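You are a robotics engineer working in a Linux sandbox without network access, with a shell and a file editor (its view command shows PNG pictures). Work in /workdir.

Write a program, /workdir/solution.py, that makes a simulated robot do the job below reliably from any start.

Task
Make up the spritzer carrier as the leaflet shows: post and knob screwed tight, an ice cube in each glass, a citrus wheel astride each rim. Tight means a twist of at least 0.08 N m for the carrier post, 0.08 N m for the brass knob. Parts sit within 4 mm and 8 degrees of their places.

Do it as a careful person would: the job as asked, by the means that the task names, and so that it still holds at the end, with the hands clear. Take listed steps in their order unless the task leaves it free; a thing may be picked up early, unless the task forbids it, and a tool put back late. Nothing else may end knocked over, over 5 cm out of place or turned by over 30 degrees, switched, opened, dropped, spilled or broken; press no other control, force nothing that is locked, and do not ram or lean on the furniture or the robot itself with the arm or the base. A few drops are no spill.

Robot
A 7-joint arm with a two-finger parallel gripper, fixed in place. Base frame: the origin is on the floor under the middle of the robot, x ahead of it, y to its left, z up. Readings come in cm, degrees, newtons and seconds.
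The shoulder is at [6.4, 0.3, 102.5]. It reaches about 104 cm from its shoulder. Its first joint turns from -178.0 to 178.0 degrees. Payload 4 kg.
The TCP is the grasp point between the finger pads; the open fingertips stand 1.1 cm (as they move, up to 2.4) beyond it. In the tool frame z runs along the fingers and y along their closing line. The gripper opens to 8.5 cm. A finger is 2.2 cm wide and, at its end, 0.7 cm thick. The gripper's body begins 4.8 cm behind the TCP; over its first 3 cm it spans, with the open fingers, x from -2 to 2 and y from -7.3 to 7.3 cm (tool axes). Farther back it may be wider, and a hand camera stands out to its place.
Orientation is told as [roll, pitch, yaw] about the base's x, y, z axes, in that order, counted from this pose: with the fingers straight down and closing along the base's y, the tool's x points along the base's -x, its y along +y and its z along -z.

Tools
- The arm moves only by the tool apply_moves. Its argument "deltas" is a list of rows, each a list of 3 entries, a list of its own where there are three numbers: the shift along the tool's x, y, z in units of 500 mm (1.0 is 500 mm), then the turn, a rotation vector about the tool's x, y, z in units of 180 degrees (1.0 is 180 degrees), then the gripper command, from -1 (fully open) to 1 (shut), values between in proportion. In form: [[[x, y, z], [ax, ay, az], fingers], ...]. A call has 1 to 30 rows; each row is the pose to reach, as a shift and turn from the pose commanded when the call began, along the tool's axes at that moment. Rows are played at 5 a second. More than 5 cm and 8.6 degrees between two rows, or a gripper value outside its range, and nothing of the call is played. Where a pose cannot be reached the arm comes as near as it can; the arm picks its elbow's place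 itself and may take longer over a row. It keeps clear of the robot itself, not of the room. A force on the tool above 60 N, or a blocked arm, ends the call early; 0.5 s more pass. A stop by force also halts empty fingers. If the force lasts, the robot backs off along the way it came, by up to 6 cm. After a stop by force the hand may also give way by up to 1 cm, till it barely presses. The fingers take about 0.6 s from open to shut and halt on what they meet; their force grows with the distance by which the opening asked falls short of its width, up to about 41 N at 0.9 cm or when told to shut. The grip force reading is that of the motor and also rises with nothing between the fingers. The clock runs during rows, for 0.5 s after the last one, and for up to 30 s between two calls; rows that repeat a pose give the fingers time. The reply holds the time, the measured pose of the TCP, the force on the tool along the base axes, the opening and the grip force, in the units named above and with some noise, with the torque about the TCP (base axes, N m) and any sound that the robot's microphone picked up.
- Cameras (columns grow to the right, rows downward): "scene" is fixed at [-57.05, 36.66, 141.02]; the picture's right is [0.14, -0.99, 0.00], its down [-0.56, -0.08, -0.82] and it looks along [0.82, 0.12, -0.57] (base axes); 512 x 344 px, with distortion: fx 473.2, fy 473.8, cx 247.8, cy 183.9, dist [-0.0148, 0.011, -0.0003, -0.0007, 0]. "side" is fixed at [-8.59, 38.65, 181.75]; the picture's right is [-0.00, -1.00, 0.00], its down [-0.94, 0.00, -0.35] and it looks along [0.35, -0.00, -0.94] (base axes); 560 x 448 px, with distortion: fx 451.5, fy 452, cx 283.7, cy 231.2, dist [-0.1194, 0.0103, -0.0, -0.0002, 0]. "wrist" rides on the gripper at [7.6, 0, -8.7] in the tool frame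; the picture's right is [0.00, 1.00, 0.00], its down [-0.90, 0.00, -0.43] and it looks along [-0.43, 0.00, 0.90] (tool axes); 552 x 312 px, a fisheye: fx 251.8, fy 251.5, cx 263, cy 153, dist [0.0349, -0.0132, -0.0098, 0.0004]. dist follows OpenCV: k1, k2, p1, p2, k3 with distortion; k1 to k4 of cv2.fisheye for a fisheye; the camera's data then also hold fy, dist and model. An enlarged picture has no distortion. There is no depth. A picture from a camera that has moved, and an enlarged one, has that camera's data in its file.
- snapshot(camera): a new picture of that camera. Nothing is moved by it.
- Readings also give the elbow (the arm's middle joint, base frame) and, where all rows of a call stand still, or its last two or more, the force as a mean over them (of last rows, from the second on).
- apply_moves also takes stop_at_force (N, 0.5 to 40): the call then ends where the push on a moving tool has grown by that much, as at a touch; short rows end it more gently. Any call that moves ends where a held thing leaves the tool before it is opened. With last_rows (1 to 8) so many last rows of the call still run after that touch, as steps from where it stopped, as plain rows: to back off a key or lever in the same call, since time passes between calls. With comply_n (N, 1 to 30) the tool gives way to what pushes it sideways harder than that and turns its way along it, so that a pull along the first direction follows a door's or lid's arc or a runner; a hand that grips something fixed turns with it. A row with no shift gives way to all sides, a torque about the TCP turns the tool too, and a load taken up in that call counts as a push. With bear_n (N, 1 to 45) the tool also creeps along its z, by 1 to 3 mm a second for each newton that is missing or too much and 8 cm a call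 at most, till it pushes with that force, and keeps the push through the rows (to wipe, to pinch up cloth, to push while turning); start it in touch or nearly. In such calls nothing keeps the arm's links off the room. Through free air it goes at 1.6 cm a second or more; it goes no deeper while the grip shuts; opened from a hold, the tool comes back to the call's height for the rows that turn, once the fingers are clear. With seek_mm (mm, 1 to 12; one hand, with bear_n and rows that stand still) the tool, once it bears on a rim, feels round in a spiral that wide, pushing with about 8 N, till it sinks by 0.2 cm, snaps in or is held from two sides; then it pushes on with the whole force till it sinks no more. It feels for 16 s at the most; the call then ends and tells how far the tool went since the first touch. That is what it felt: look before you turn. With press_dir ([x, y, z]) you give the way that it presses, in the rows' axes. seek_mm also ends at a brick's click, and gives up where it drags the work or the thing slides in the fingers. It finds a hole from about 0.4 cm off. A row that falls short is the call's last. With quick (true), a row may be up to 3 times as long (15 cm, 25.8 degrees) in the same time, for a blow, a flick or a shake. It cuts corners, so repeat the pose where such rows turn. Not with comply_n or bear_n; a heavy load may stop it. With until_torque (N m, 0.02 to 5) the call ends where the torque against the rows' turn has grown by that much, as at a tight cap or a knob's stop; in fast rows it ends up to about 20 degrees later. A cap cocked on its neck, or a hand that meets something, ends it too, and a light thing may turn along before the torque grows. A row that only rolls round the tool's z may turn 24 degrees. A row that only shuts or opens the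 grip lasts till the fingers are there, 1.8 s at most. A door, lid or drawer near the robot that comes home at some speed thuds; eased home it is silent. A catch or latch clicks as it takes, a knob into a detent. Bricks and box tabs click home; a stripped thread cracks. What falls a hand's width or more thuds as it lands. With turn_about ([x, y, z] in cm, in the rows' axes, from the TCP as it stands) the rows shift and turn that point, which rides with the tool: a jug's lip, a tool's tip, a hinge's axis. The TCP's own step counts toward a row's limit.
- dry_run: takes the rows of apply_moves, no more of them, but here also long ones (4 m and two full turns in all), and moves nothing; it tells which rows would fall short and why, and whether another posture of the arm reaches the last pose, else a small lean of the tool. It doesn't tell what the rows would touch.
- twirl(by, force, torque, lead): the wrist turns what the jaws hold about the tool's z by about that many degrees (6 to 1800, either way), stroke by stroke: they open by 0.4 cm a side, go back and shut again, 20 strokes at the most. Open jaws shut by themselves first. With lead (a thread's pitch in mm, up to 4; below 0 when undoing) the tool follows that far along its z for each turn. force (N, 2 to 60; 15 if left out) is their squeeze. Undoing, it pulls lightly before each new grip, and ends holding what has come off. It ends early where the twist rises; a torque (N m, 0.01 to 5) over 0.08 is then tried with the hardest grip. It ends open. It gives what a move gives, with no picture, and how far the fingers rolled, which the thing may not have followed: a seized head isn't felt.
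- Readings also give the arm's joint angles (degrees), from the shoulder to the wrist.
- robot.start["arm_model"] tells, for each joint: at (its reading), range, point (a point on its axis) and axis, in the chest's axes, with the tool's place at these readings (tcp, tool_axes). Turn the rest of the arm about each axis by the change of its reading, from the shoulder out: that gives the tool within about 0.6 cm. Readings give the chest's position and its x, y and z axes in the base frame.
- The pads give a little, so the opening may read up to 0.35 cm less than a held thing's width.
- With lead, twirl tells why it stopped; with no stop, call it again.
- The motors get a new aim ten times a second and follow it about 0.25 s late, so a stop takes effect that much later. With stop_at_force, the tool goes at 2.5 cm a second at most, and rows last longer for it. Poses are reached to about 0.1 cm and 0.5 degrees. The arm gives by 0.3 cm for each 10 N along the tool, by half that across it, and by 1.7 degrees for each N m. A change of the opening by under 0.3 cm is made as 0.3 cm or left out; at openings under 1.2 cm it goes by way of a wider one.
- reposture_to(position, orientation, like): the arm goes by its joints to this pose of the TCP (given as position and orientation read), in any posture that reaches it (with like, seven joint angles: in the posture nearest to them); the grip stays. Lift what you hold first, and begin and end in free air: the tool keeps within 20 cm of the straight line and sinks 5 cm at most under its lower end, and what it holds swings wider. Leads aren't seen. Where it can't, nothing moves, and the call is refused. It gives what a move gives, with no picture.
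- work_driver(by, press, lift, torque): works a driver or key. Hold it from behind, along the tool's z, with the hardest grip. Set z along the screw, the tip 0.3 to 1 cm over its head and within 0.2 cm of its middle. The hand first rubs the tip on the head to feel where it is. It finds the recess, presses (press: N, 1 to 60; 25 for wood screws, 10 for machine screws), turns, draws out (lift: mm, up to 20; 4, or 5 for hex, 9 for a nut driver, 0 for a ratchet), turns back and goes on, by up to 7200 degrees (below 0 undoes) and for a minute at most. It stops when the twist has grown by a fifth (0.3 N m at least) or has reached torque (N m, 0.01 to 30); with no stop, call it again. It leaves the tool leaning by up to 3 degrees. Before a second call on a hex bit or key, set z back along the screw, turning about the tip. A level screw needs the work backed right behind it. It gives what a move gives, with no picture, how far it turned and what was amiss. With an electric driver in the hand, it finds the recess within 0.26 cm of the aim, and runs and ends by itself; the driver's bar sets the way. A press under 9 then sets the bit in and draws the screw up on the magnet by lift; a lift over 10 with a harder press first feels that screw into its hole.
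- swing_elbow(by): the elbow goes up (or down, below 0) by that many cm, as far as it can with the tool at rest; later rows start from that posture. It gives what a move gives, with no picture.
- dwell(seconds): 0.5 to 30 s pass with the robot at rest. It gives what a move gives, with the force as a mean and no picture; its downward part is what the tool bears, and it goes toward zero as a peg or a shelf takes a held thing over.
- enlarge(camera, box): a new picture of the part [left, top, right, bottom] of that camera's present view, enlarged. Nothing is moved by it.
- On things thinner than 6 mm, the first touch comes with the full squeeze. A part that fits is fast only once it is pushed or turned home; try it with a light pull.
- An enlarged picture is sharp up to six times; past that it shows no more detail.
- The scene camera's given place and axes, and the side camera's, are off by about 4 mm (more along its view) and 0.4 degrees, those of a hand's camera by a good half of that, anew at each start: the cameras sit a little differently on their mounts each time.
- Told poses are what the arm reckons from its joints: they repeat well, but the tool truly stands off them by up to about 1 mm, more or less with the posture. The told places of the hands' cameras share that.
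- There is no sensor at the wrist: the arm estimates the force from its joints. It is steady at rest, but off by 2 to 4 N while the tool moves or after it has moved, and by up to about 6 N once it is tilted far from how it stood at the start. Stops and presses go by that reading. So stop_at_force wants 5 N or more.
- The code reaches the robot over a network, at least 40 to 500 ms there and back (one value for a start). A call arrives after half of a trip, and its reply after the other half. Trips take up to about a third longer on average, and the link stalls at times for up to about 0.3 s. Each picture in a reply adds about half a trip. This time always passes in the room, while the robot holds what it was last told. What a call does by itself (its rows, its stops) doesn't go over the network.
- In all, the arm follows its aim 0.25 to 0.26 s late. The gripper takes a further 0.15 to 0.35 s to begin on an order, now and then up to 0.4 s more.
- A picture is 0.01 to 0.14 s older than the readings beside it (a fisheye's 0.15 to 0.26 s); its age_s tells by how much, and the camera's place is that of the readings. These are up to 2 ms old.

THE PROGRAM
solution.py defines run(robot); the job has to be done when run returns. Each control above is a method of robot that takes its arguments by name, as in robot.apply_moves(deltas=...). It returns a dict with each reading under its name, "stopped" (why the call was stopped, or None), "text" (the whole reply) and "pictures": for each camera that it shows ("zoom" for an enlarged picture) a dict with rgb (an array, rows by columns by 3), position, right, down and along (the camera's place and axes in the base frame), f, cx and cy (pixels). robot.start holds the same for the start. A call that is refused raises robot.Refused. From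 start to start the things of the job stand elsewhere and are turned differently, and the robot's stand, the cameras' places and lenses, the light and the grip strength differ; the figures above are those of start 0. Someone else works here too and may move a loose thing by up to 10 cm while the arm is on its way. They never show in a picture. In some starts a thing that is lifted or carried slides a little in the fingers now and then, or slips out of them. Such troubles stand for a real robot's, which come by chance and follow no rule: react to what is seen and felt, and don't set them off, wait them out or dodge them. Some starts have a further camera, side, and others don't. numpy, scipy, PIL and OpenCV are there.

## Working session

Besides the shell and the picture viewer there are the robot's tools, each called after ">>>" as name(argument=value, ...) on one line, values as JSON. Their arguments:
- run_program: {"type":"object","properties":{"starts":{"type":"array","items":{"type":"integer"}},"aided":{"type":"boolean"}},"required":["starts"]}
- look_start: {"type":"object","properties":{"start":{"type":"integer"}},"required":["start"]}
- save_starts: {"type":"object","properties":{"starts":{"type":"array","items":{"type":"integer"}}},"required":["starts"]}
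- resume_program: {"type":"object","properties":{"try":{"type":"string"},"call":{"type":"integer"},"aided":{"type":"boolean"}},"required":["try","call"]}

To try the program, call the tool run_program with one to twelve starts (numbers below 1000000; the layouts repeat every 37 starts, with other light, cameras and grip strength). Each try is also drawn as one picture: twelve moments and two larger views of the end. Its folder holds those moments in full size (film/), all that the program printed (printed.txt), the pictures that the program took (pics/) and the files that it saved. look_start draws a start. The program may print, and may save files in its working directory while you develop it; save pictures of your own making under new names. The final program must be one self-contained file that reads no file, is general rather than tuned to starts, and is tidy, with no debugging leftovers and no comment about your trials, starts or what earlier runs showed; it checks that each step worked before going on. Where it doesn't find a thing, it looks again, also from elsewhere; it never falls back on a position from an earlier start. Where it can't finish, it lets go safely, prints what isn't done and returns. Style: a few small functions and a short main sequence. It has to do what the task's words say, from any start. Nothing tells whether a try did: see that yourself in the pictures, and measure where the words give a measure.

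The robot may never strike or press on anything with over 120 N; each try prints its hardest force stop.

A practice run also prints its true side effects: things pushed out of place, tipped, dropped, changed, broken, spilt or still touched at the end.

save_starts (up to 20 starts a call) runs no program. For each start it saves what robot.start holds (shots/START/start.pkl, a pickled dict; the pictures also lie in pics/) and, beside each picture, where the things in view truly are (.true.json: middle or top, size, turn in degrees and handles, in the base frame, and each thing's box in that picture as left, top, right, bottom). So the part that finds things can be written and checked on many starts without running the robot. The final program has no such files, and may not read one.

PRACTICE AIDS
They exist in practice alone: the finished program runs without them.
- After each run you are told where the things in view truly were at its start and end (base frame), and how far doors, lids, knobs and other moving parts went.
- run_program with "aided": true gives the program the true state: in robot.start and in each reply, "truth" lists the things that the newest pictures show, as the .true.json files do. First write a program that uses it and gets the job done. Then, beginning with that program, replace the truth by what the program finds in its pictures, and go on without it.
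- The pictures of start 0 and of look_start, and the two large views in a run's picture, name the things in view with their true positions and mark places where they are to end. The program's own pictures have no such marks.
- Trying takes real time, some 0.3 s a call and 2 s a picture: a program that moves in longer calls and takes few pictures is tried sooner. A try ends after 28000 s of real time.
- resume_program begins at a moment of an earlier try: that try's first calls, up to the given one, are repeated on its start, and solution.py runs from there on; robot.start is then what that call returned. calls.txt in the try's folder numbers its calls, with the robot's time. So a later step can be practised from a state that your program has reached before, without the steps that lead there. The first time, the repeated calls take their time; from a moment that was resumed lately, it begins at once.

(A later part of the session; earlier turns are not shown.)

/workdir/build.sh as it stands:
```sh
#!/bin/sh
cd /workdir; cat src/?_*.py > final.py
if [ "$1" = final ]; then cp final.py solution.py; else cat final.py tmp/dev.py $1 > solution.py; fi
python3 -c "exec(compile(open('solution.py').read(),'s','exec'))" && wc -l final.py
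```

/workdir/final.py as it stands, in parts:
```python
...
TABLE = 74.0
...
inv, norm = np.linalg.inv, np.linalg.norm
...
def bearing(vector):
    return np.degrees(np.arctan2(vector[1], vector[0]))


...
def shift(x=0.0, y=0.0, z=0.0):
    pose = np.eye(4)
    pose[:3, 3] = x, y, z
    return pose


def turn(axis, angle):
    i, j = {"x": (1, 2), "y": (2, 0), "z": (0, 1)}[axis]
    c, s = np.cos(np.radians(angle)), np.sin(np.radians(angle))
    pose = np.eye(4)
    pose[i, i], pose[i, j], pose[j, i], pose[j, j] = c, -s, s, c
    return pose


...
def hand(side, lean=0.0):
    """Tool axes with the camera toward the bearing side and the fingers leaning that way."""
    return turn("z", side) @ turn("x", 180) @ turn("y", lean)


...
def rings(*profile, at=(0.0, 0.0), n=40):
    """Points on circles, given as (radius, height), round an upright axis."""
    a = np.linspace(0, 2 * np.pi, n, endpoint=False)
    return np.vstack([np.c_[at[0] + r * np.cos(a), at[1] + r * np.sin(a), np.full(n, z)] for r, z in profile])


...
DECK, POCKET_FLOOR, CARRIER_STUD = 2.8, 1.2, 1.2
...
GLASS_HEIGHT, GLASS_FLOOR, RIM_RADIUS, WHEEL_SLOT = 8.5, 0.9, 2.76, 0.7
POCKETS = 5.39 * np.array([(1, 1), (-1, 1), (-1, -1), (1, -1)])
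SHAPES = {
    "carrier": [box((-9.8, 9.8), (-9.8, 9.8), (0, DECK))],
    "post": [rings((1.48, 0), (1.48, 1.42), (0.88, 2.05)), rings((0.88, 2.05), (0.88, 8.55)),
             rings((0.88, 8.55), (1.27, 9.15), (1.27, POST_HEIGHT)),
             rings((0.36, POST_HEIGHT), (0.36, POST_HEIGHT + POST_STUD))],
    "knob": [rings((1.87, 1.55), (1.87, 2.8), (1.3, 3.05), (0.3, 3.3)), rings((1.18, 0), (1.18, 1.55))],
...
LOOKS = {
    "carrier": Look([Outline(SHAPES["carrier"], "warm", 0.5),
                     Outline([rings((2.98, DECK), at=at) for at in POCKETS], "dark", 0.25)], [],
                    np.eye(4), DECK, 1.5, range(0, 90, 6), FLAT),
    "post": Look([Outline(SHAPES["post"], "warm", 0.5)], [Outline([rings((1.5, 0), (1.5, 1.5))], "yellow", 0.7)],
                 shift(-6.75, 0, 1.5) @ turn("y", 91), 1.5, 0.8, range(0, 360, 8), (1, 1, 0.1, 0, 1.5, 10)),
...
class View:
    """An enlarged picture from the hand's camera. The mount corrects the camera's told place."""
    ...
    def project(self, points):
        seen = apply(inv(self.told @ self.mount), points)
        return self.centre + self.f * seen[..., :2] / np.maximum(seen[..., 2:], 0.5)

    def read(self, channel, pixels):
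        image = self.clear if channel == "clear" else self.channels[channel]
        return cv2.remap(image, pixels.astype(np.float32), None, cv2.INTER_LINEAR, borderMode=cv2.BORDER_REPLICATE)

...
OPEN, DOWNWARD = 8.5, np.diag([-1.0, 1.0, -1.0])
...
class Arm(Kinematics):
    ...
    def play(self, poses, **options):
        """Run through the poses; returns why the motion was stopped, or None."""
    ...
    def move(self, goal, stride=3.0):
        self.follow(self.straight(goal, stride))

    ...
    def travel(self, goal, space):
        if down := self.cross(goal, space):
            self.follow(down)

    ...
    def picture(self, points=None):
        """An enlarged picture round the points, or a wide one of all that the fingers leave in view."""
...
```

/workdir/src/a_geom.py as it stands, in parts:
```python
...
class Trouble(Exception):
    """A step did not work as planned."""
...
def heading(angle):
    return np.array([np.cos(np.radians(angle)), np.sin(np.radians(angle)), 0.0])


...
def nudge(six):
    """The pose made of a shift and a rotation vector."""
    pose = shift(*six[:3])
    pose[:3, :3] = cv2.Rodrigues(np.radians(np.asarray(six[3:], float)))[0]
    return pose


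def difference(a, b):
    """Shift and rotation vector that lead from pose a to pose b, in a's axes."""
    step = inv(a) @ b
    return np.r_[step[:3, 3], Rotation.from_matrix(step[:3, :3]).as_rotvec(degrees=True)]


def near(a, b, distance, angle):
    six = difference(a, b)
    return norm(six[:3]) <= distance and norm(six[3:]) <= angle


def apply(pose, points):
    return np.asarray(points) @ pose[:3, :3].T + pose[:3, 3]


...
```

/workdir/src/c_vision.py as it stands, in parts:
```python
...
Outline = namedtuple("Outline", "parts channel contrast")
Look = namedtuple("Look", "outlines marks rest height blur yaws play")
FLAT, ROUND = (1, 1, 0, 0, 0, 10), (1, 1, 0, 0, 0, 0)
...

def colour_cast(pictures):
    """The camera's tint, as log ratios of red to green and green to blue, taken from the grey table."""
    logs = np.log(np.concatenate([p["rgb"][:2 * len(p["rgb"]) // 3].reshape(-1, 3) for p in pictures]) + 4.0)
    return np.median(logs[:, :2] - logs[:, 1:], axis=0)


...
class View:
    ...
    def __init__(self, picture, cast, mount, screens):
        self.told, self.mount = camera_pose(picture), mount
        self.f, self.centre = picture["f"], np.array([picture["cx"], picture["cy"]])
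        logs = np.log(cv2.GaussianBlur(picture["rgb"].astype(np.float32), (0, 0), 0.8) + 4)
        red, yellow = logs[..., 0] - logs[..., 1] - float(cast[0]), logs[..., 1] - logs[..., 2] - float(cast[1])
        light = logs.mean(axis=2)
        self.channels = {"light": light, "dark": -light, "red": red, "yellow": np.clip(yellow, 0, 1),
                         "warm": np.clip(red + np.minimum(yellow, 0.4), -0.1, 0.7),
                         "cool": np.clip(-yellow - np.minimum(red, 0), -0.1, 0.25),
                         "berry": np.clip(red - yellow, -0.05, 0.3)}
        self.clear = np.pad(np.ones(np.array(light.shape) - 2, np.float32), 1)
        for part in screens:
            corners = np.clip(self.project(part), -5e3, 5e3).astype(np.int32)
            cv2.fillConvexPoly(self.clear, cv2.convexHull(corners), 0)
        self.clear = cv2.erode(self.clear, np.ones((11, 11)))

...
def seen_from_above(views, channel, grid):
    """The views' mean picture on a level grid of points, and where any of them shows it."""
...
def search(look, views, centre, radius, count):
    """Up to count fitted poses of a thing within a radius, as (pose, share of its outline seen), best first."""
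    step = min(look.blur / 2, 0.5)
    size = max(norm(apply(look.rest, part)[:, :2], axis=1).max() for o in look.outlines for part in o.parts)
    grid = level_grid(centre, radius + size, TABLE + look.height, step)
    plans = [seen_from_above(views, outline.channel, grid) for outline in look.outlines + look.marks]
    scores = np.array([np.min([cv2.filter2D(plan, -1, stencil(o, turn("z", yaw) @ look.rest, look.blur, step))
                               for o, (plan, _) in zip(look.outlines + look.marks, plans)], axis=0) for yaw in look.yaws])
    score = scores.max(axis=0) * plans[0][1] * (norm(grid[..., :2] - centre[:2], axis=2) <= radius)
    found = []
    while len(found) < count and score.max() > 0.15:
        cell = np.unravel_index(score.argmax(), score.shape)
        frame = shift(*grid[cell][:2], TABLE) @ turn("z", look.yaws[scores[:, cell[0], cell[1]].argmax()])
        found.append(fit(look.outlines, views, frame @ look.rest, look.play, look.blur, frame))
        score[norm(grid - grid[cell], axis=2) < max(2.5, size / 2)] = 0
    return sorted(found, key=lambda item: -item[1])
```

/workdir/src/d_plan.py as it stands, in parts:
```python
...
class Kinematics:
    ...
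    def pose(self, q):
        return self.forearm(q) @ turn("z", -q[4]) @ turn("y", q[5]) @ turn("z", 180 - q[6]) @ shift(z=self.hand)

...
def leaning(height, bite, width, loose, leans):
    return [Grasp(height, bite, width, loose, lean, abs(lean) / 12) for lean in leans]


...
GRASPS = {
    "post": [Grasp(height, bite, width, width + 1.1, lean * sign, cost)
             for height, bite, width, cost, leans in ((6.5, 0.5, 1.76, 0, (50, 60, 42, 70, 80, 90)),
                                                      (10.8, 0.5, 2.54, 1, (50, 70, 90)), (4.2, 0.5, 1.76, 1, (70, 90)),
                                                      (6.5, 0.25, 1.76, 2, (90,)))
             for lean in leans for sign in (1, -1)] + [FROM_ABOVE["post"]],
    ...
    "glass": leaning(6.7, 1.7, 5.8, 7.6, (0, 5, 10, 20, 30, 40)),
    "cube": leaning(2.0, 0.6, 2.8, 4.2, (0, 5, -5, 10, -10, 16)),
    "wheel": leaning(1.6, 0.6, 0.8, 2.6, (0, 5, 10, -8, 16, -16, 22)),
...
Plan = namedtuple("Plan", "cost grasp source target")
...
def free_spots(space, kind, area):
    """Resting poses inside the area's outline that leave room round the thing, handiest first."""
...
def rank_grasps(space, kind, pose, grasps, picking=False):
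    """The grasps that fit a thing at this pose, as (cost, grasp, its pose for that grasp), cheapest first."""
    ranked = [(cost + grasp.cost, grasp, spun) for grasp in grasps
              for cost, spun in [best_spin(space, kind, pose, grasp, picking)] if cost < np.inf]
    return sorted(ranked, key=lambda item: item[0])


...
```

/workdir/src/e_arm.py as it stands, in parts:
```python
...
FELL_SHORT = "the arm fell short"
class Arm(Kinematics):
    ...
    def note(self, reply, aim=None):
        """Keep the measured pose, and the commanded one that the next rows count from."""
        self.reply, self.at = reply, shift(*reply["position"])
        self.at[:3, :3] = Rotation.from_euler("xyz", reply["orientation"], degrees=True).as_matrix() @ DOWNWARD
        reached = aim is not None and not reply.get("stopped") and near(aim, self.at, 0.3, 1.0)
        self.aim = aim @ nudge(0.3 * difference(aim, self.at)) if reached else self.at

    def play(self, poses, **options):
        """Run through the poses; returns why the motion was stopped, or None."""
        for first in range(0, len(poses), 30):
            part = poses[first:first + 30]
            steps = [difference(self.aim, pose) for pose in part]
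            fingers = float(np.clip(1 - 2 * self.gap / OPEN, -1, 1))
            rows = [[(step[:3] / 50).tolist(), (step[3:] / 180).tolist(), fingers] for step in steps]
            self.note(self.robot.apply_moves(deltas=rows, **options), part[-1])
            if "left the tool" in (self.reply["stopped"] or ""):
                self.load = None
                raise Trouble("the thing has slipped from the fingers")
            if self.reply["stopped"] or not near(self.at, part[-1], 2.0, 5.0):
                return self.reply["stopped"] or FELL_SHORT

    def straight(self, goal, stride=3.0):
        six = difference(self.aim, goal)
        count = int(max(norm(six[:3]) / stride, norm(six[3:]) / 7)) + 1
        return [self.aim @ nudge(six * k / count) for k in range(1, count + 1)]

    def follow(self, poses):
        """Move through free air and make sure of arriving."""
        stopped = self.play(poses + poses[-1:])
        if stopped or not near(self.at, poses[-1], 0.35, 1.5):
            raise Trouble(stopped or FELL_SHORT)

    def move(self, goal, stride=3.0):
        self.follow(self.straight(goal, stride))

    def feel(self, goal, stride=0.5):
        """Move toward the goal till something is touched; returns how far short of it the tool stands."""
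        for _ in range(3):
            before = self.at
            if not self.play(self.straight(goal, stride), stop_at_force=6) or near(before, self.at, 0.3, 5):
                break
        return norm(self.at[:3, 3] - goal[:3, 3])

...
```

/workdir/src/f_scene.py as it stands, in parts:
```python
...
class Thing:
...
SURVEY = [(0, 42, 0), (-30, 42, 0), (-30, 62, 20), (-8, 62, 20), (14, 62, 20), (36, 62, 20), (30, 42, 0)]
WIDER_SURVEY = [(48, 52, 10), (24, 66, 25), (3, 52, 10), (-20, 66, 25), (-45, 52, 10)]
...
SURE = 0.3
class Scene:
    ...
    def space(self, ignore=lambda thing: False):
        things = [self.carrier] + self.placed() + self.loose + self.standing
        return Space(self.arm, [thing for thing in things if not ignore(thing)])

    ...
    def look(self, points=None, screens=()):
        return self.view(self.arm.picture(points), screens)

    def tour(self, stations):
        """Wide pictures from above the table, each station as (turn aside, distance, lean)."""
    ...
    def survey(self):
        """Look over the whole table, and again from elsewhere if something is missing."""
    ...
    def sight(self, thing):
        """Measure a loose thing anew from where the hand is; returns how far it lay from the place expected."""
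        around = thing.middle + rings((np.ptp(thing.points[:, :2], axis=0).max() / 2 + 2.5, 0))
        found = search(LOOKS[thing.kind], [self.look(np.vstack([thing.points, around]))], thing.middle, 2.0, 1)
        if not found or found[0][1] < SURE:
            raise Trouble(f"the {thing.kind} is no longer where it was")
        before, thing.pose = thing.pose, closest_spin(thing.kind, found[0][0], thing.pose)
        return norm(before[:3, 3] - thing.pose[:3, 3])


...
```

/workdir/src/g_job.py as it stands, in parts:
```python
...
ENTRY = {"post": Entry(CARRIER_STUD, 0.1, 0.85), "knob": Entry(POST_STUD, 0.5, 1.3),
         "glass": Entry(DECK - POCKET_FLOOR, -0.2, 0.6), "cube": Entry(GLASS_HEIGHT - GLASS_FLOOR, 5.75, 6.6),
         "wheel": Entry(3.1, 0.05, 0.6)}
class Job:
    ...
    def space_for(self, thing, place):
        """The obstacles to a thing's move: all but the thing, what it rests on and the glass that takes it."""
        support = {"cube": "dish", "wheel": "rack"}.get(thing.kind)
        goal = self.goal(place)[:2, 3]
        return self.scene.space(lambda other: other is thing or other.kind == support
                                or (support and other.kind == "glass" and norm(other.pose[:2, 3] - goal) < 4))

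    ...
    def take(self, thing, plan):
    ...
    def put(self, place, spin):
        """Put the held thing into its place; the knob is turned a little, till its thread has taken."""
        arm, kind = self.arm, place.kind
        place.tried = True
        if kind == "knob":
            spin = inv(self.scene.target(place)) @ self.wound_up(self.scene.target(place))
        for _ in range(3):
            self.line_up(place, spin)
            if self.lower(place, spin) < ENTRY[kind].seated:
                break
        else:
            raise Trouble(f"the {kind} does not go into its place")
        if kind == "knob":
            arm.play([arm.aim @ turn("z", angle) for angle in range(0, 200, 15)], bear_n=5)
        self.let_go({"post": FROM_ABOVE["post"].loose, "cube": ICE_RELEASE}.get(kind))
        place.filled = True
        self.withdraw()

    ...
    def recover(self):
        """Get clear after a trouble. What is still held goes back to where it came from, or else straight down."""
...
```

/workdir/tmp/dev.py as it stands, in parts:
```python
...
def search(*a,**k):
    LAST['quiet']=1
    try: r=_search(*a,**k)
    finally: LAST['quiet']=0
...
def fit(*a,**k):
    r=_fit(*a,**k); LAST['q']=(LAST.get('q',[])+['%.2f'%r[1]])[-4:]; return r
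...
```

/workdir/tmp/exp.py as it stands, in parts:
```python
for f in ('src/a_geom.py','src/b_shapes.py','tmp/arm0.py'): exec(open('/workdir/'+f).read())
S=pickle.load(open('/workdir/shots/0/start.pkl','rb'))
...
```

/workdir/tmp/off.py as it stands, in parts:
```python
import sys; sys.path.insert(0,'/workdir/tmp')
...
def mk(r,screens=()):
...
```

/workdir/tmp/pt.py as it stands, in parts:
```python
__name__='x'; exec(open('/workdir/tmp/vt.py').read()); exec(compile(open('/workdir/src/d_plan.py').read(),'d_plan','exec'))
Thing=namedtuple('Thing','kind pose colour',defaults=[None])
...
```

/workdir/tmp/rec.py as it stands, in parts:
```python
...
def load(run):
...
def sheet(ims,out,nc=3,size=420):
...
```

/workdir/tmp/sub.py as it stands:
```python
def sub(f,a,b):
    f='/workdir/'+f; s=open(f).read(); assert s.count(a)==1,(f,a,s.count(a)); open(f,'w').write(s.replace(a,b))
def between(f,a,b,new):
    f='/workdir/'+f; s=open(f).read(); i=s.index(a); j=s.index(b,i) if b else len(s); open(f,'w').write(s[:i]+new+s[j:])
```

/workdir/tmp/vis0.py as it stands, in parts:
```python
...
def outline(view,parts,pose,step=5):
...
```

>>> run_program(starts=[5], aided=true)

```text
start 5: the program ran to its end; ended at 1960 s after 1542 calls; force stops 0; side effects: none; picture: runs/027_start5/film.png
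truly, at the start (base frame, cm): spritzer carrier middle [41.4, 31.5, 76.0], turned -151.0 degrees; spritzer glass middle [18.5, 43.7, 78.2], turned 124.0 degrees; berry ice cube middle [53.2, 17.3, 75.9], turned -69.0 degrees; lime wheel middle [66.9, 31.1, 76.9], turned 62.0 degrees; spritzer glass middle [32.9, 51.5, 78.2], turned 127.0 degrees; berry ice cube middle [56.0, 11.9, 75.9], turned -65.0 degrees; lemon wheel middle [71.5, 28.7, 76.9], turned 62.0 degrees; spritzer glass middle [35.0, 63.6, 78.2], turned -159.0 degrees; berry ice cube middle [58.5, 20.0, 75.9], turned -61.0 degrees; lime wheel middle [76.0, 26.2, 76.9], turned 62.0 degrees; spritzer glass middle [20.1, 69.6, 78.2], turned 18.0 degrees; berry ice cube middle [61.3, 14.7, 75.9], turned -57.0 degrees; lemon wheel middle [80.6, 23.7, 76.9], turned 62.0 degrees; carrier post middle [11.7, 54.8, 75.4], turned 128.0 degrees; brass knob middle [48.7, 53.7, 75.6], turned 146.0 degrees
truly, at the end (base frame, cm): spritzer carrier middle [41.4, 31.5, 76.0], turned -151.0 degrees; spritzer glass middle [18.5, 43.7, 78.2], turned 124.0 degrees; berry ice cube middle [53.2, 17.3, 75.9], turned -69.0 degrees; lime wheel middle [66.9, 31.1, 76.9], turned 62.0 degrees; spritzer glass middle [32.9, 51.5, 78.2], turned 127.0 degrees; berry ice cube middle [55.9, 11.9, 75.9], turned -65.0 degrees; lemon wheel middle [71.5, 28.7, 76.9], turned 62.0 degrees; spritzer glass middle [35.0, 63.6, 78.2], turned -159.0 degrees; berry ice cube middle [58.5, 20.0, 75.9], turned -61.0 degrees; lime wheel middle [76.0, 26.2, 76.9], turned 62.0 degrees; spritzer glass middle [20.1, 69.6, 78.2], turned 18.0 degrees; berry ice cube middle [61.3, 14.7, 75.9], turned -57.0 degrees; lemon wheel middle [80.6, 23.7,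 76.9], turned 62.0 degrees; carrier post middle [11.7, 54.8, 75.4], turned 128.0 degrees; brass knob middle [48.7, 53.7, 75.6], turned 146.0 degrees; ice dish middle [57.2, 16.0, 74.6], turned -63.0 degrees
(5.75, 2.68, 3.0, 1.4, 0) 55 3/-1 2/-3 2/0
(5.75, 2.73, 3.03, 1.4, 0) 55 2/-1 6/2 3/-1
(5.25, 2.68, 3.0, 0.9, 0) 55 
(4.9, 2.68, 3.0, 0.55, 0) 55
```

```bash
cd /workdir; cat > tmp/e1.py <<'EOF'
exec(open('/workdir/tmp/sub.py').read())
sub('src/d_plan.py','leaning(2.0, 0.6, 2.8, 4.2','leaning(2.35, 0.45, 2.8, 4.2')
sub('src/g_job.py','GLASS_FLOOR, 5.75, 6.6)','GLASS_FLOOR, 5.25, 6.1)')
sub('src/f_scene.py','''        found = search(LOOKS[thing.kind], [self.look(np.vstack([thing.points, around]))], thing.middle, 2.0, 1)
        if not found or found[0][1] < SURE:
''','''        look, views = LOOKS[thing.kind], [self.look(np.vstack([thing.points, around]))]
        frame = shift(*thing.middle) @ turn("z", bearing((thing.pose @ inv(look.rest))[:, 0]))
        found = [fit(look.outlines, views, thing.pose, look.play, look.blur, frame)]
        found = sorted(found + search(look, views, thing.middle, 2.0, 1), key=lambda item: -item[1])
        if found[0][1] < SURE:
''')
EOF
python3 tmp/e1.py; cat > tmp/x3.py <<'EOF'
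def _run(robot):
    job=Job(robot); sc,arm=job.scene,job.arm; sc.survey(); rng=np.random.default_rng(1)
    for kind,tilt in DROPS:
        try:
            things=[t for t in sc.loose if t.kind==kind]; place=[p for p in sc.places if p.kind==kind][0]
            thing=things[0]; space=job.space_for(thing,place)
            cost,grasp,src=rank_grasps(space,kind,thing.pose,GRASPS[kind],True)[0]
            job.take(thing,Plan(cost,grasp,src,None))
            spot=next(free_spots(sc.space(),'glass',sc.area))
            goal=shift(*(spot[:3,3]-thing.middle)[:2],7)@arm.at
            arm.travel(goal,sc.space())
            arm.move(arm.aim@turn('y',-tilt))
            arm.gap=OPEN; arm.load=None; job.held=None; arm.play([arm.aim]*8)
            t=robot.snapshot(camera='wrist')['truth']; x=min((x for x in t if kind in x['name'].split()[-1]),key=lambda x:norm(np.array(x['centre'])[:2]-spot[:2,3]))
            print('DROP',kind,tilt,spot[:2,3],x['centre'],x['yaw'],x['tilt'],x['foot_top_z'])
            sc.standing.append(Thing('glass',shift(*x['centre'][:2],TABLE)))
        except Trouble as e: print('DROP fail',e); job.recover()
    sc.tour(SURVEY); sc.tour(WIDER_SURVEY)
    for t in sc.standing[9:]:
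        for lean,h in ((0,10),(35,10)):
            p=t.pose[:3,3]
            try:
                arm.travel(shift(*p)@hand(bearing(p-arm.shoulder),lean)@shift(z=-h-2),sc.space()); arm.picture(p+rings((5,0),(5,3)))
            except Trouble: pass
EOF
echo "DROPS=[('wheel',0),('wheel',5),('knob',25),('glass',30),('glass',3),('cube',10),('wheel',0)]" >> tmp/x3.py; ./build.sh tmp/x3.py
```

```text
1181 final.py
```

>>> run_program(starts=[3], aided=true)

```text
start 3: the program ran to its end; ended at 237 s after 134 calls; force stops 0; side effects: none; picture: runs/028_start3/film.png
truly, at the start (base frame, cm): spritzer carrier middle [33.1, 41.0, 76.0], turned 151.0 degrees; spritzer glass middle [26.1, 19.4, 78.2], turned -109.0 degrees; berry ice cube middle [43.2, 10.3, 75.9], turned -36.0 degrees; lime wheel middle [54.4, 32.3, 76.9], turned 30.0 degrees; spritzer glass middle [6.8, 64.8, 78.2], turned -173.0 degrees; berry ice cube middle [48.4, 7.3, 75.9], turned -32.0 degrees; lemon wheel middle [57.0, 27.8, 76.9], turned 30.0 degrees; spritzer glass middle [7.0, 45.9, 78.2], turned -67.0 degrees; berry ice cube middle [46.2, 15.5, 75.9], turned -28.0 degrees; lime wheel middle [59.6, 23.3, 76.9], turned 30.0 degrees; spritzer glass middle [15.8, 53.9, 78.2], turned -123.0 degrees; berry ice cube middle [51.4, 12.5, 75.9], turned -24.0 degrees; lemon wheel middle [62.2, 18.8, 76.9], turned 30.0 degrees; carrier post middle [15.2, 34.0, 75.4], turned -57.0 degrees; brass knob middle [25.4, 65.4, 75.6], turned 143.0 degrees; ice dish middle [47.3, 11.4, 74.6], turned -30.0 degrees
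truly, at the end (base frame, cm): spritzer carrier middle [33.1, 41.0, 76.0], turned 151.0 degrees; spritzer glass middle [26.1, 19.4, 78.2], turned -109.0 degrees; berry ice cube middle [43.2, 10.3, 75.9], turned -36.0 degrees; lime wheel middle [11.4, 61.2, 76.4], turned 30.0 degrees; spritzer glass middle [3.1, 61.5, 76.9], turned -92.0 degrees; berry ice cube middle [48.4, 7.3, 75.9], turned -32.0 degrees; lemon wheel middle [57.0, 27.8, 76.9], turned 30.0 degrees; spritzer glass middle [21.3, 53.0, 78.2], turned -65.0 degrees; berry ice cube middle [46.2, 15.5, 75.9], turned -28.0 degrees; lime wheel middle [49.1, 39.0, 76.4], turned 30.0 degrees; spritzer glass middle [15.6, 53.9, 78.2], turned -124.0 degrees; berry ice cube middle [51.3, 12.5, 75.9], turned -24.0 degrees; lemon wheel middle [45.5, 29.2, 76.4], turned 30.0 degrees; carrier post middle [15.2, 34.0, 75.4], turned -57.0 degrees; brass knob middle [21.9, 63.3, 75.6], turned 150.0 degrees; ice dish middle [47.3, 11.4, 74.6], turned -30.0 degrees
0 filled 79 s Refused: row 2 steps farther than a row can; nothing moved [':take the thing has slipped from the fingers']
```

```bash
cd /workdir; grep DROP runs/028_start3/log.txt; python3 tmp/rec.py 028_start3
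```

```text
DROP wheel 0 [ 45.37  29.16] [45.5, 29.2, 76.4] 30.0 1 [74.1, 78.8]
DROP wheel 5 [ 49.37  39.16] [49.1, 39.0, 76.4] 30.0 5 [73.8, 79.0]
DROP knob 25 [ 23.37  63.16] [21.9, 63.3, 75.6] 150.0 0 [74.0, 77.3]
DROP glass 30 [ 23.37  53.16] [21.3, 53.0, 78.2] -65.0 0 [74.0, 82.5]
DROP glass 3 [ 11.37  61.16] [3.1, 61.5, 76.9] -92.0 90 [73.5, 80.3]
DROP fail the thing has slipped from the fingers
DROP wheel 0 [ 11.37  61.16] [11.4, 61.2, 76.4] 30.0 0 [74.1, 78.8]
7:pictures_over 8:pictures_over 9:pictures_over 10:pictures_over 11:sight 12:sight 13:sight 14:sight 15:sight 16:sight 17:sight 30:run
```

```bash
cd /workdir; python3 tmp/rec.py 028_start3 18,24,25,30 2 520
```

```text
(no output)
```

View /workdir/tmp/a.png

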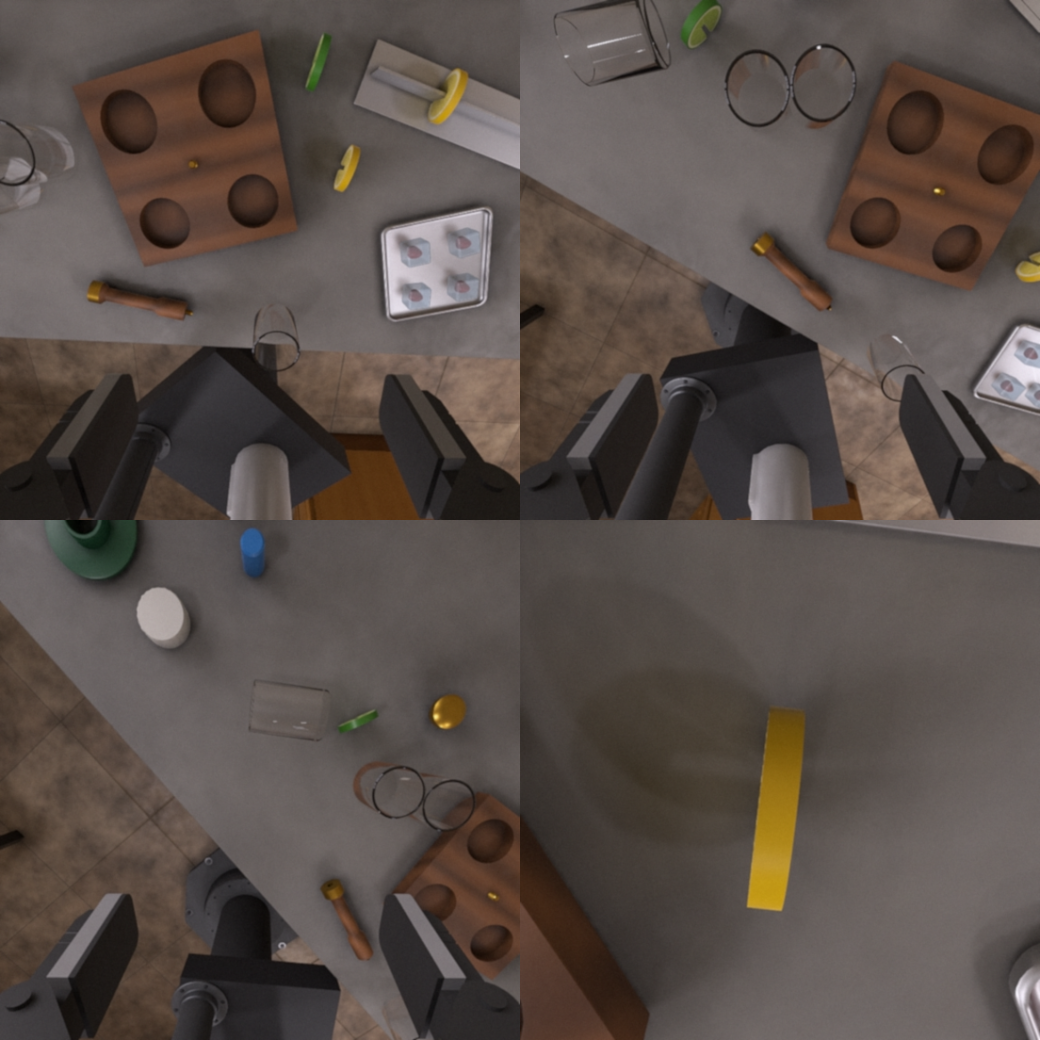

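```bash
cd /workdir; cat > tmp/o1.py <<'EOF'
exec(open('/workdir/tmp/off.py').read())
ims=[]
for run,sel in (('028_start3',range(18,30)),('013_start0',range(-8,0))):
    R=rec.load(run)
    for i in sel:
        r=R[i]; ts=[t for t in r['truth'] or [] if 'glass' in t['name'] and t['tilt']>60]
        if not ts: continue
        v=View(r,np.zeros(2),np.eye(4),[]); c=np.array(ts[0]['centre']); u=v.project(c[None])[0]; d=norm(c-v.told[:3,3]); w=7*v.f/d
        if min(u)<20 or u[0]>r['rgb'].shape[1]-20 or u[1]>r['rgb'].shape[0]-20: continue
        print(run,i,r['rgb'].shape,ts[0]['centre'],ts[0]['yaw'],'px/cm %.1f'%(v.f/d))
        ims.append(cv2.getRectSubPix(r['rgb'],(int(2*w),int(2*w)),tuple(u)))
rec.sheet(ims[:8],'tmp/a.png',4,240)
EOF
python3 tmp/o1.py
```

```text
028_start3 22 (552, 552, 3) [3.1, 61.5, 76.9] -92.0 px/cm 6.5
028_start3 23 (552, 552, 3) [3.1, 61.5, 76.9] -92.0 px/cm 8.1
028_start3 24 (552, 552, 3) [3.1, 61.5, 76.9] -92.0 px/cm 8.0
028_start3 25 (552, 552, 3) [3.1, 61.5, 76.9] -92.0 px/cm 8.4
028_start3 26 (552, 552, 3) [3.1, 61.5, 76.9] -92.0 px/cm 7.2
013_start0 -3 (552, 552, 3) [20.1, 70.6, 76.9] -95.0 px/cm 8.0
013_start0 -2 (552, 552, 3) [20.1, 70.6, 76.9] -95.0 px/cm 7.7
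```

View /workdir/tmp/a.png

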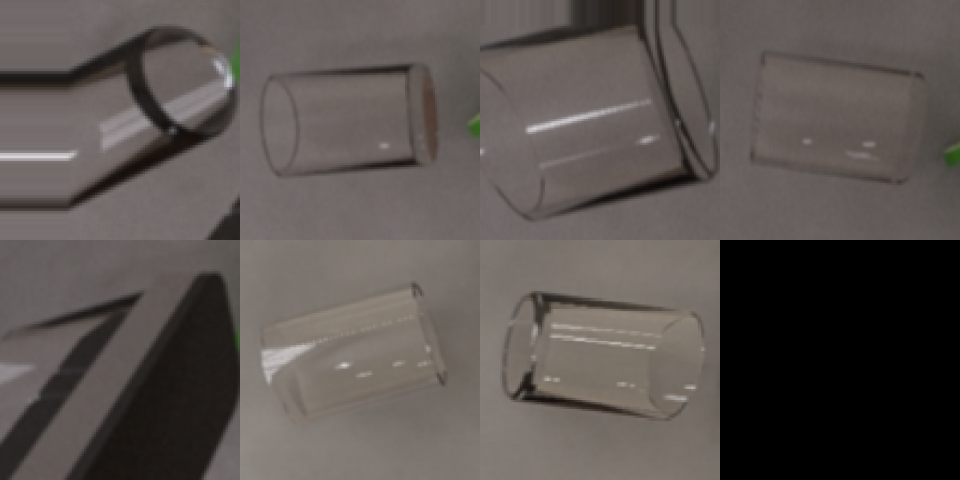

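```bash
cd /workdir; cat > tmp/e1.py <<'EOF'
exec(open('/workdir/tmp/sub.py').read())
between('src/e_arm.py','    def play(self','    def follow(self','''    def play(self, poses, stride=4.5, **options):
        """Run through the poses in rows of at most the stride; returns why the motion was stopped, or None."""
        poses = [row for a, b in zip([self.aim] + poses, poses) for row in straight(a, b, stride)]
        for first in range(0, len(poses), 30):
            part = poses[first:first + 30]
            steps = [difference(self.aim, pose) for pose in part]
            fingers = float(np.clip(1 - 2 * self.gap / OPEN, -1, 1))
            rows = [[(step[:3] / 50).tolist(), (step[3:] / 180).tolist(), fingers] for step in steps]
            self.note(self.robot.apply_moves(deltas=rows, **options), part[-1])
            if "left the tool" in (self.reply["stopped"] or ""):
                self.load = None
                raise Trouble("the thing has slipped from the fingers")
            if self.reply["stopped"] or not near(self.at, part[-1], 2.0, 5.0):
                return self.reply["stopped"] or FELL_SHORT

''')
sub('src/e_arm.py','''    def follow(self, poses):''','''    def follow(self, poses, stride=4.5):''')
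sub('src/e_arm.py','''self.play(poses + poses[-1:])
        if stopped or''','''self.play(poses + poses[-1:], stride)
        if stopped or''')
sub('src/e_arm.py','self.follow(self.straight(goal, stride))','self.follow([goal], stride)')
sub('src/e_arm.py','self.play(self.straight(goal, stride), stop','self.play([goal], stride, stop')
sub('src/a_geom.py','def apply(pose','''def straight(a, b, stride):
    """The poses that lead from a to b in steps of at most the stride and 7.5 degrees."""
    six = difference(a, b)
    count = int(max(norm(six[:3]) / stride, norm(six[3:]) / 7.5)) + 1
    return [a @ nudge(six * k / count) for k in range(1, count + 1)]


def apply(pose''')
sub('src/g_job.py','for angle in range(0, 200, 15)]','for angle in (90, 180)]')
sub('tmp/x3.py','''            arm.move(arm.aim@turn('y',-tilt))
            arm.gap=OPEN; arm.load=None; job.held=None; arm.play([arm.aim]*8)
''','''            d=heading(rng.uniform(0,360)); base=arm.aim; sp=rng.uniform(2,4); arm.load=None; job.held=None
            rows=[[(difference(base,shift(*(d*sp*k))@base)[:3]/50).tolist(),[0,0,0],(1-2*arm.gap/OPEN if k<1 else -1.)] for k in (-1,-1,-1,0,1,2,3,3,3,3,3)]
            rows[3][2]=rows[4][2]=-1.; arm.note(robot.apply_moves(deltas=rows)); arm.gap=OPEN; arm.play([arm.aim]*6)
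''')
sub('tmp/x3.py',"[:2],7)@arm.at","[:2],6.3)@arm.at")
sub('tmp/x3.py',"t=robot.snapshot(camera='wrist')['truth']","t=robot.snapshot(camera='scene')['truth']")
sub('tmp/x3.py',"((0,10),(35,10))","((0,10),(35,12))")
between('tmp/x3.py','DROPS=[',None,"DROPS=[(k,0) for k in ('wheel','wheel','knob','glass','wheel','glass','wheel')]\n")
EOF
python3 tmp/e1.py; ./build.sh tmp/x3.py
```

```text
1184 final.py
```

>>> run_program(starts=[4,7], aided=true)

```text
start 4: the program ran to its end; ended at 358 s after 192 calls; force stops 0; side effects: none; picture: runs/029_start4/film.png
truly, at the start (base frame, cm): spritzer carrier middle [44.5, 37.1, 76.0], turned -76.0 degrees; spritzer glass middle [18.2, 38.9, 78.2], turned -149.0 degrees; berry ice cube middle [50.6, 8.5, 75.9], turned -63.0 degrees; lime wheel middle [61.3, 19.8, 76.9], turned 56.0 degrees; spritzer glass middle [21.6, 28.0, 78.2], turned 118.0 degrees; berry ice cube middle [53.8, 3.5, 75.9], turned -59.0 degrees; lemon wheel middle [65.6, 16.9, 76.9], turned 56.0 degrees; spritzer glass middle [14.1, 48.9, 78.2], turned -38.0 degrees; berry ice cube middle [55.6, 11.8, 75.9], turned -55.0 degrees; lime wheel middle [70.0, 14.0, 76.9], turned 56.0 degrees; spritzer glass middle [26.8, 51.8, 78.2], turned -44.0 degrees; berry ice cube middle [58.9, 6.8, 75.9], turned -51.0 degrees; lemon wheel middle [74.3, 11.2, 76.9], turned 56.0 degrees; carrier post middle [31.7, 22.1, 75.4], turned 146.0 degrees; brass knob middle [44.3, 69.6, 75.6], turned 14.0 degrees; leaflet middle [66.1, 51.9, 87.3], turned -47.0 degrees
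truly, at the end (base frame, cm): spritzer carrier middle [44.5, 37.1, 76.0], turned -76.0 degrees; spritzer glass middle [14.1, 36.3, 76.9], turned 141.0 degrees; berry ice cube middle [50.6, 8.5, 75.9], turned -63.0 degrees; lime wheel middle [17.9, 48.5, 76.4], turned 57.0 degrees; spritzer glass middle [21.6, 28.0, 78.2], turned 118.0 degrees; berry ice cube middle [53.8, 3.5, 75.9], turned -59.0 degrees; lemon wheel middle [50.3, 22.5, 76.4], turned 58.0 degrees; spritzer glass middle [63.7, 29.3, 78.2], turned -41.0 degrees; berry ice cube middle [55.6, 11.8, 75.9], turned -55.0 degrees; lime wheel middle [25.2, 38.7, 74.4], turned -19.0 degrees; spritzer glass middle [26.8, 51.8, 78.2], turned -44.0 degrees; berry ice cube middle [58.9, 6.8, 75.9], turned -51.0 degrees; lemon wheel middle [35.1, 54.1, 76.4], turned 58.0 degrees; carrier post middle [31.7, 22.1, 75.4], turned 146.0 degrees; brass knob middle [55.4, 42.8, 75.7], turned -156.0 degrees
0 filled 135 s  []

start 7: the program ran to its end; ended at 344 s after 182 calls; force stops 0; side effects: none; picture: runs/029_start7/film.png
truly, at the start (base frame, cm): spritzer carrier middle [37.8, 23.8, 76.0], turned -49.0 degrees; spritzer glass middle [29.2, 46.8, 78.2], turned 98.0 degrees; berry ice cube middle [52.2, 12.2, 75.9], turned -74.0 degrees; lime wheel middle [60.9, 32.4, 76.9], turned 47.0 degrees; spritzer glass middle [15.0, 55.1, 78.2], turned 126.0 degrees; berry ice cube middle [54.5, 6.6, 75.9], turned -70.0 degrees; lemon wheel middle [64.7, 28.9, 76.9], turned 47.0 degrees; spritzer glass middle [34.7, 72.1, 78.2], turned 156.0 degrees; berry ice cube middle [57.7, 14.4, 75.9], turned -66.0 degrees; lime wheel middle [68.6, 25.4, 76.9], turned 47.0 degrees; spritzer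 glass middle [48.4, 35.2, 78.2], turned -40.0 degrees; berry ice cube middle [60.0, 8.9, 75.9], turned -62.0 degrees; lemon wheel middle [72.4, 21.8, 76.9], turned 47.0 degrees; carrier post middle [46.2, 50.9, 75.4], turned 160.0 degrees; brass knob middle [24.8, 61.2, 75.6], turned 33.0 degrees; chiller cap middle [-4.9, 70.0, 75.4], turned -45.0 degrees
truly, at the end (base frame, cm): spritzer carrier middle [37.8, 23.8, 76.0], turned -49.0 degrees; spritzer glass middle [29.2, 46.8, 78.2], turned 98.0 degrees; berry ice cube middle [52.2, 12.2, 75.9], turned -74.0 degrees; lime wheel middle [19.3, 50.7, 76.4], turned 48.0 degrees; spritzer glass middle [57.3, 23.6, 78.2], turned 121.0 degrees; berry ice cube middle [54.5, 6.6, 75.9], turned -70.0 degrees; lemon wheel middle [39.6, 42.3, 76.4], turned 48.0 degrees; spritzer glass middle [19.2, 58.9, 76.9], turned -169.0 degrees; berry ice cube middle [57.7, 14.4, 75.9], turned -66.0 degrees; lime wheel middle [24.0, 33.6, 74.4], turned 25.0 degrees; spritzer glass middle [48.4, 35.2, 78.2], turned -40.0 degrees; berry ice cube middle [60.0, 8.9, 75.9], turned -62.0 degrees; lemon wheel middle [35.9, 60.8, 76.4], turned 48.0 degrees; carrier post middle [46.2, 50.9, 75.4], turned 160.0 degrees; brass knob middle [26.6, 56.8, 75.7], turned 60.0 degrees; chiller cap middle [-4.9, 70.0, 75.4], turned -45.0 degrees
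0 filled 134 s  []
```

```bash
cd /workdir; grep DROP runs/029_start*/log.txt | cut -d: -f2-
```

```text
DROP wheel 0 [ 38.8   54.73] [35.1, 54.1, 76.4] 58.0 18 [73.4, 79.4]
DROP wheel 0 [ 48.8   20.73] [50.3, 22.5, 76.4] 58.0 28 [73.2, 79.6]
DROP knob 0 [ 62.8   30.73] [55.4, 42.8, 75.7] -156.0 68 [73.0, 78.4]
DROP glass 0 [ 62.8   30.73] [63.7, 29.3, 78.2] -41.0 0 [74.0, 82.5]
DROP wheel 0 [ 26.8   42.73] [25.2, 38.7, 74.4] -19.0 90 [74.0, 74.8]
DROP glass 0 [ 18.8   46.73] [26.8, 51.8, 78.2] -44.0 0 [74.0, 82.5]
DROP wheel 0 [ 18.8   46.73] [17.9, 48.5, 76.4] 57.0 8 [73.7, 79.1]
DROP wheel 0 [ 42.51  42.86] [39.6, 42.3, 76.4] 48.0 23 [73.3, 79.5]
DROP wheel 0 [ 34.51  58.86] [35.9, 60.8, 76.4] 48.0 20 [73.4, 79.4]
DROP knob 0 [ 26.51  56.86] [24.9, 55.9, 75.7] 52.0 65 [72.8, 78.7]
DROP glass 0 [ 56.51  24.86] [57.3, 23.6, 78.2] 121.0 0 [74.0, 82.5]
DROP wheel 0 [ 24.51  36.86] [24.0, 33.6, 74.4] 25.0 90 [74.0, 74.8]
DROP glass 0 [ 20.51  48.86] [29.2, 46.8, 78.2] 98.0 0 [74.0, 82.5]
DROP wheel 0 [ 20.51  48.86] [19.3, 50.7, 76.4] 48.0 3 [73.9, 78.9]
```

```bash
cd /workdir; python3 tmp/rec.py 029_start4; python3 tmp/rec.py 029_start7; python3 - <<'EOF'
import sys; sys.path.insert(0,'/workdir/tmp')
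import rec
A=rec.load('029_start4'); B=rec.load('029_start7')
rec.sheet([A[i]['rgb'] for i in (31,33,38,39,40,41)]+[B[i]['rgb'] for i in (34,35,38,39,40,41)],'/workdir/tmp/a.png',4,270)
EOF
```

```text
7:pictures_over 8:pictures_over 9:pictures_over 10:pictures_over 16:sight 17:sight 18:sight 19:sight 20:sight 21:sight 22:sight 35:run 36:run 37:run 38:run 39:run 40:run 41:run
7:pictures_over 8:pictures_over 9:pictures_over 10:pictures_over 16:sight 17:sight 18:sight 19:sight 20:sight 21:sight 22:sight 35:run 36:run 37:run 38:run 39:run 40:run 41:run 42:run 43:run 44:run 45:run
```

View /workdir/tmp/a.png

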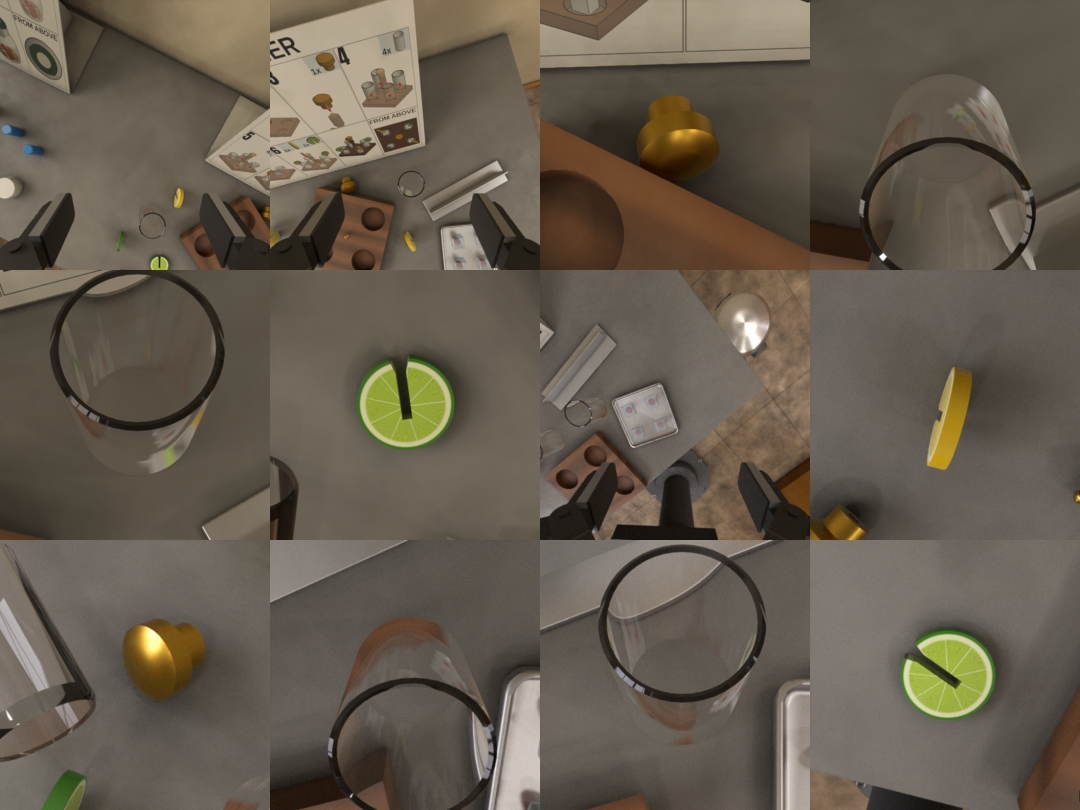

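```bash
cd /workdir; cat > tmp/e1.py <<'EOF'
exec(open('/workdir/tmp/sub.py').read())
between('src/c_vision.py','Look = namedtuple','def colour_cast','''# A look is a thing in one resting pose: it is sought by its outlines and marks in a plan at some height,
# at these yaws, and then fitted with some play.
Look = namedtuple("Look", "outlines marks rest height blur yaws play")
FLAT, ROUND = (1, 1, 0, 0, 0, 10), (1, 1, 0, 0, 0, 0)
ROUND_ABOUT = range(0, 360, 15)
LOOKS = {
    "carrier": Look([Outline(SHAPES["carrier"], "warm", 0.5),
                     Outline([rings((2.98, DECK), at=at) for at in POCKETS], "dark", 0.25)], [],
                    np.eye(4), DECK, 1.5, range(0, 90, 6), FLAT),
    "post": Look([Outline(SHAPES["post"], "warm", 0.5)], [Outline([rings((1.5, 0), (1.5, 1.5))], "yellow", 0.7)],
                 shift(-6.75, 0, 1.5) @ turn("y", 91), 1.5, 0.8, range(0, 360, 8), (1, 1, 0.1, 0, 1.5, 10)),
    "knob": Look([Outline(SHAPES["knob"], "yellow", 0.9)], [], np.eye(4), 2.2, 0.8, [0], ROUND),
    "glass": Look([Outline([rings((2.9, GLASS_HEIGHT))], "dark", 0.3),
                   Outline([rings((2.62, GLASS_HEIGHT))], "light", 0.3)], [],
                  np.eye(4), GLASS_HEIGHT, 0.35, [0], ROUND),
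    "cube": Look([Outline(SHAPES["cube"], "cool", 0.1)], [Outline([rings((0.8, 1.4))], "berry", 0.15)],
                 shift(z=0.5), 1.9, 0.7, range(0, 90, 15), FLAT),
    "wheel": Look([Outline(SHAPES["wheel"], "yellow", 0.8)], [], shift(z=2.95), 3.6, 0.8, range(0, 180, 15), FLAT),
    "leaflet": Look([Outline(SHAPES["leaflet"][:1], "light", 0.4)], [], np.eye(4), 0.0, 1.5, range(0, 360, 4), FLAT),
}
# How things lie on the table after a fall; the first is how they are set down again.
FALLEN = {
    "post": [LOOKS["post"]],
    "knob": [LOOKS["knob"], LOOKS["knob"]._replace(rest=shift(-1.5, 0, 1.09) @ turn("y", 66), height=1.9,
                                                   yaws=ROUND_ABOUT, play=(1, 1, 0.1, 0, 3, 20))],
    "glass": [LOOKS["glass"],
              Look([Outline(SHAPES["glass"], "dark", 0.12)], [Outline(SHAPES["glass"], "busy", 0.02)],
                   shift(-4.25, 0, 2.9) @ turn("y", 90), 2.9, 1.0, range(0, 180, 10), FLAT)],
    "cube": [LOOKS["cube"]._replace(rest=np.eye(4), height=1.4)],
    "wheel": [LOOKS["wheel"]._replace(rest=shift(z=2.38), height=3.0),
              LOOKS["wheel"]._replace(rest=shift(z=0.4) @ turn("x", 90), height=0.8, yaws=[0], play=ROUND)],
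}


''')
sub('src/c_vision.py','''"berry": np.clip(red - yellow, -0.05, 0.3)}''','''"berry": np.clip(red - yellow, -0.05, 0.3),
                         "busy": np.minimum(abs(light - cv2.GaussianBlur(light, (0, 0), 2.5)), 0.05)}''')
sub('src/c_vision.py','''    plans = [seen_from_above(views, outline.channel, grid) for outline in look.outlines + look.marks]''','''    signs = look.marks if look.marks and look.marks[0].channel == "busy" else look.outlines + look.marks
    plans = [seen_from_above(views, outline.channel, grid) for outline in signs]''')
sub('src/c_vision.py','zip(look.outlines + look.marks, plans)','zip(signs, plans)')
EOF
python3 tmp/e1.py; ./build.sh >/dev/null; cat > tmp/o1.py <<'EOF'
exec(open('/workdir/tmp/off.py').read())
import time
def views_of(run,sel):
    R=rec.load(run); rs=[R[i] for i in sel]; T={}
    for r in rs:
        for t in r['truth']: T[(t['name'],round(t['centre'][0]/2),round(t['centre'][1]/2))]=t
    return rs,[mk(dict(r,cast=r.get('cast'),mount=r.get('mount'))) for r in rs],list(T.values())
SETS=[('028_start3',range(18,25)),('029_start4',range(23,30)),('029_start7',range(23,30))]
if __name__=='__main__':
  for run,sel in SETS:
    rs,V,T=views_of(run,sel); print(run)
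    for kind in ('knob','glass','wheel'):
        for j,look in enumerate(FALLEN[kind]):
            t0=time.time(); out=[]
            for p,q in search(look,V,np.array([38,38,74.]),50,12)[:6]:
                m=Thing(kind,p).middle; t=min((t for t in T if kind in t['name']),key=lambda t:norm(t['centre']-m)); d=norm(t['centre']-m)
                out.append('%.2f%s'%(q,'[t%d %.1f]'%(t['tilt'],d) if d<3 else '(%d,%d)'%tuple(m[:2])))
            print(' ',kind,j,' '.join(out),'%.1fs'%(time.time()-t0))
EOF
python3 tmp/o1.py
```

```text
028_start3
  knob 0 0.89[t0 0.4] 0.25(44,29) 0.25(65,64) 0.25(57,27) 0.25(49,38) 0.24(12,37) 0.3s
  knob 1 0.58[t0 0.6] 0.38(65,65) 0.34(11,61) 0.26(45,29) 0.25(12,39) 0.25(48,39) 0.5s
  glass 0 0.95[t0 0.1] 0.93[t0 0.1] 0.82[t0 0.1] 0.38(57,78) 0.30(57,75) 0.28(62,72) 0.8s
  glass 1 0.41(50,51) 0.40(47,7) 0.37(62,40) 0.36(31,48) 0.33(35,33) 0.32(45,55) 0.3s
  wheel 0 0.83[t1 0.1] 0.81[t5 0.1] 0.79[t0 0.1] 0.40[t0 0.5] 0.32(22,62) 0.31[t5 2.6] 0.4s
  wheel 1 0.27[t0 2.1] 0.26(21,63) 0.20(16,30) 0.19(65,65) 0.18[t0 2.6] 0.18(56,62) 0.2s
029_start4
  knob 0 0.56(25,38) 0.55[t68 0.4] 0.27(76,52) 0.25(34,53) 0.23(17,48) 0.23(35,19) 0.2s
  knob 1 0.64[t68 0.3] 0.52(25,38) 0.41(35,18) 0.41(77,51) 0.29(17,48) 0.24(35,53) 0.4s
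  glass 0 0.96[t0 0.1] 0.95[t0 0.1] 0.88[t0 0.1] 0.27(66,42) 0.25(73,66) 0.23(72,34) 0.7s
  glass 1 0.49(54,53) 0.42(53,55) 0.40(48,59) 0.39(74,34) 0.37(-7,50) 0.36(79,66) 0.3s
  wheel 0 0.81[t8 0.1] 0.80[t18 0.1] 0.78[t28 0.1] 0.40(36,17) 0.38(28,24) 0.34(37,19) 0.4s
  wheel 1 0.67[t90 0.2] 0.27(54,43) 0.26[t8 2.1] 0.21[t18 2.2] 0.19(77,52) 0.17(34,19) 0.3s
029_start7
  knob 0 0.57(24,33) 0.42[t65 0.3] 0.34(35,60) 0.31(77,53) 0.24(39,41) 0.21(41,52) 0.2s
  knob 1 0.81[t65 0.4] 0.56(24,33) 0.33(78,54) 0.32(35,60) 0.30(51,49) 0.26(39,41) 0.4s
  glass 0 0.94[t0 0.1] 0.94[t0 0.2] 0.92[t0 0.1] 0.29(54,19) 0.24(76,62) 0.24(73,63) 0.6s
  glass 1 0.47(38,15) 0.46(49,60) 0.46(56,52) 0.42(53,56) 0.42(75,35) 0.40(51,11) 0.3s
  wheel 0 0.80[t23 0.1] 0.79[t3 0.1] 0.79[t20 0.0] 0.44(47,50) 0.29(52,47) 0.28[t90 2.1] 0.4s
  wheel 1 0.68[t90 0.1] 0.22(26,57) 0.20(52,49) 0.20[t3 2.1] 0.19(78,54) 0.17[t20 2.4] 0.3s
```

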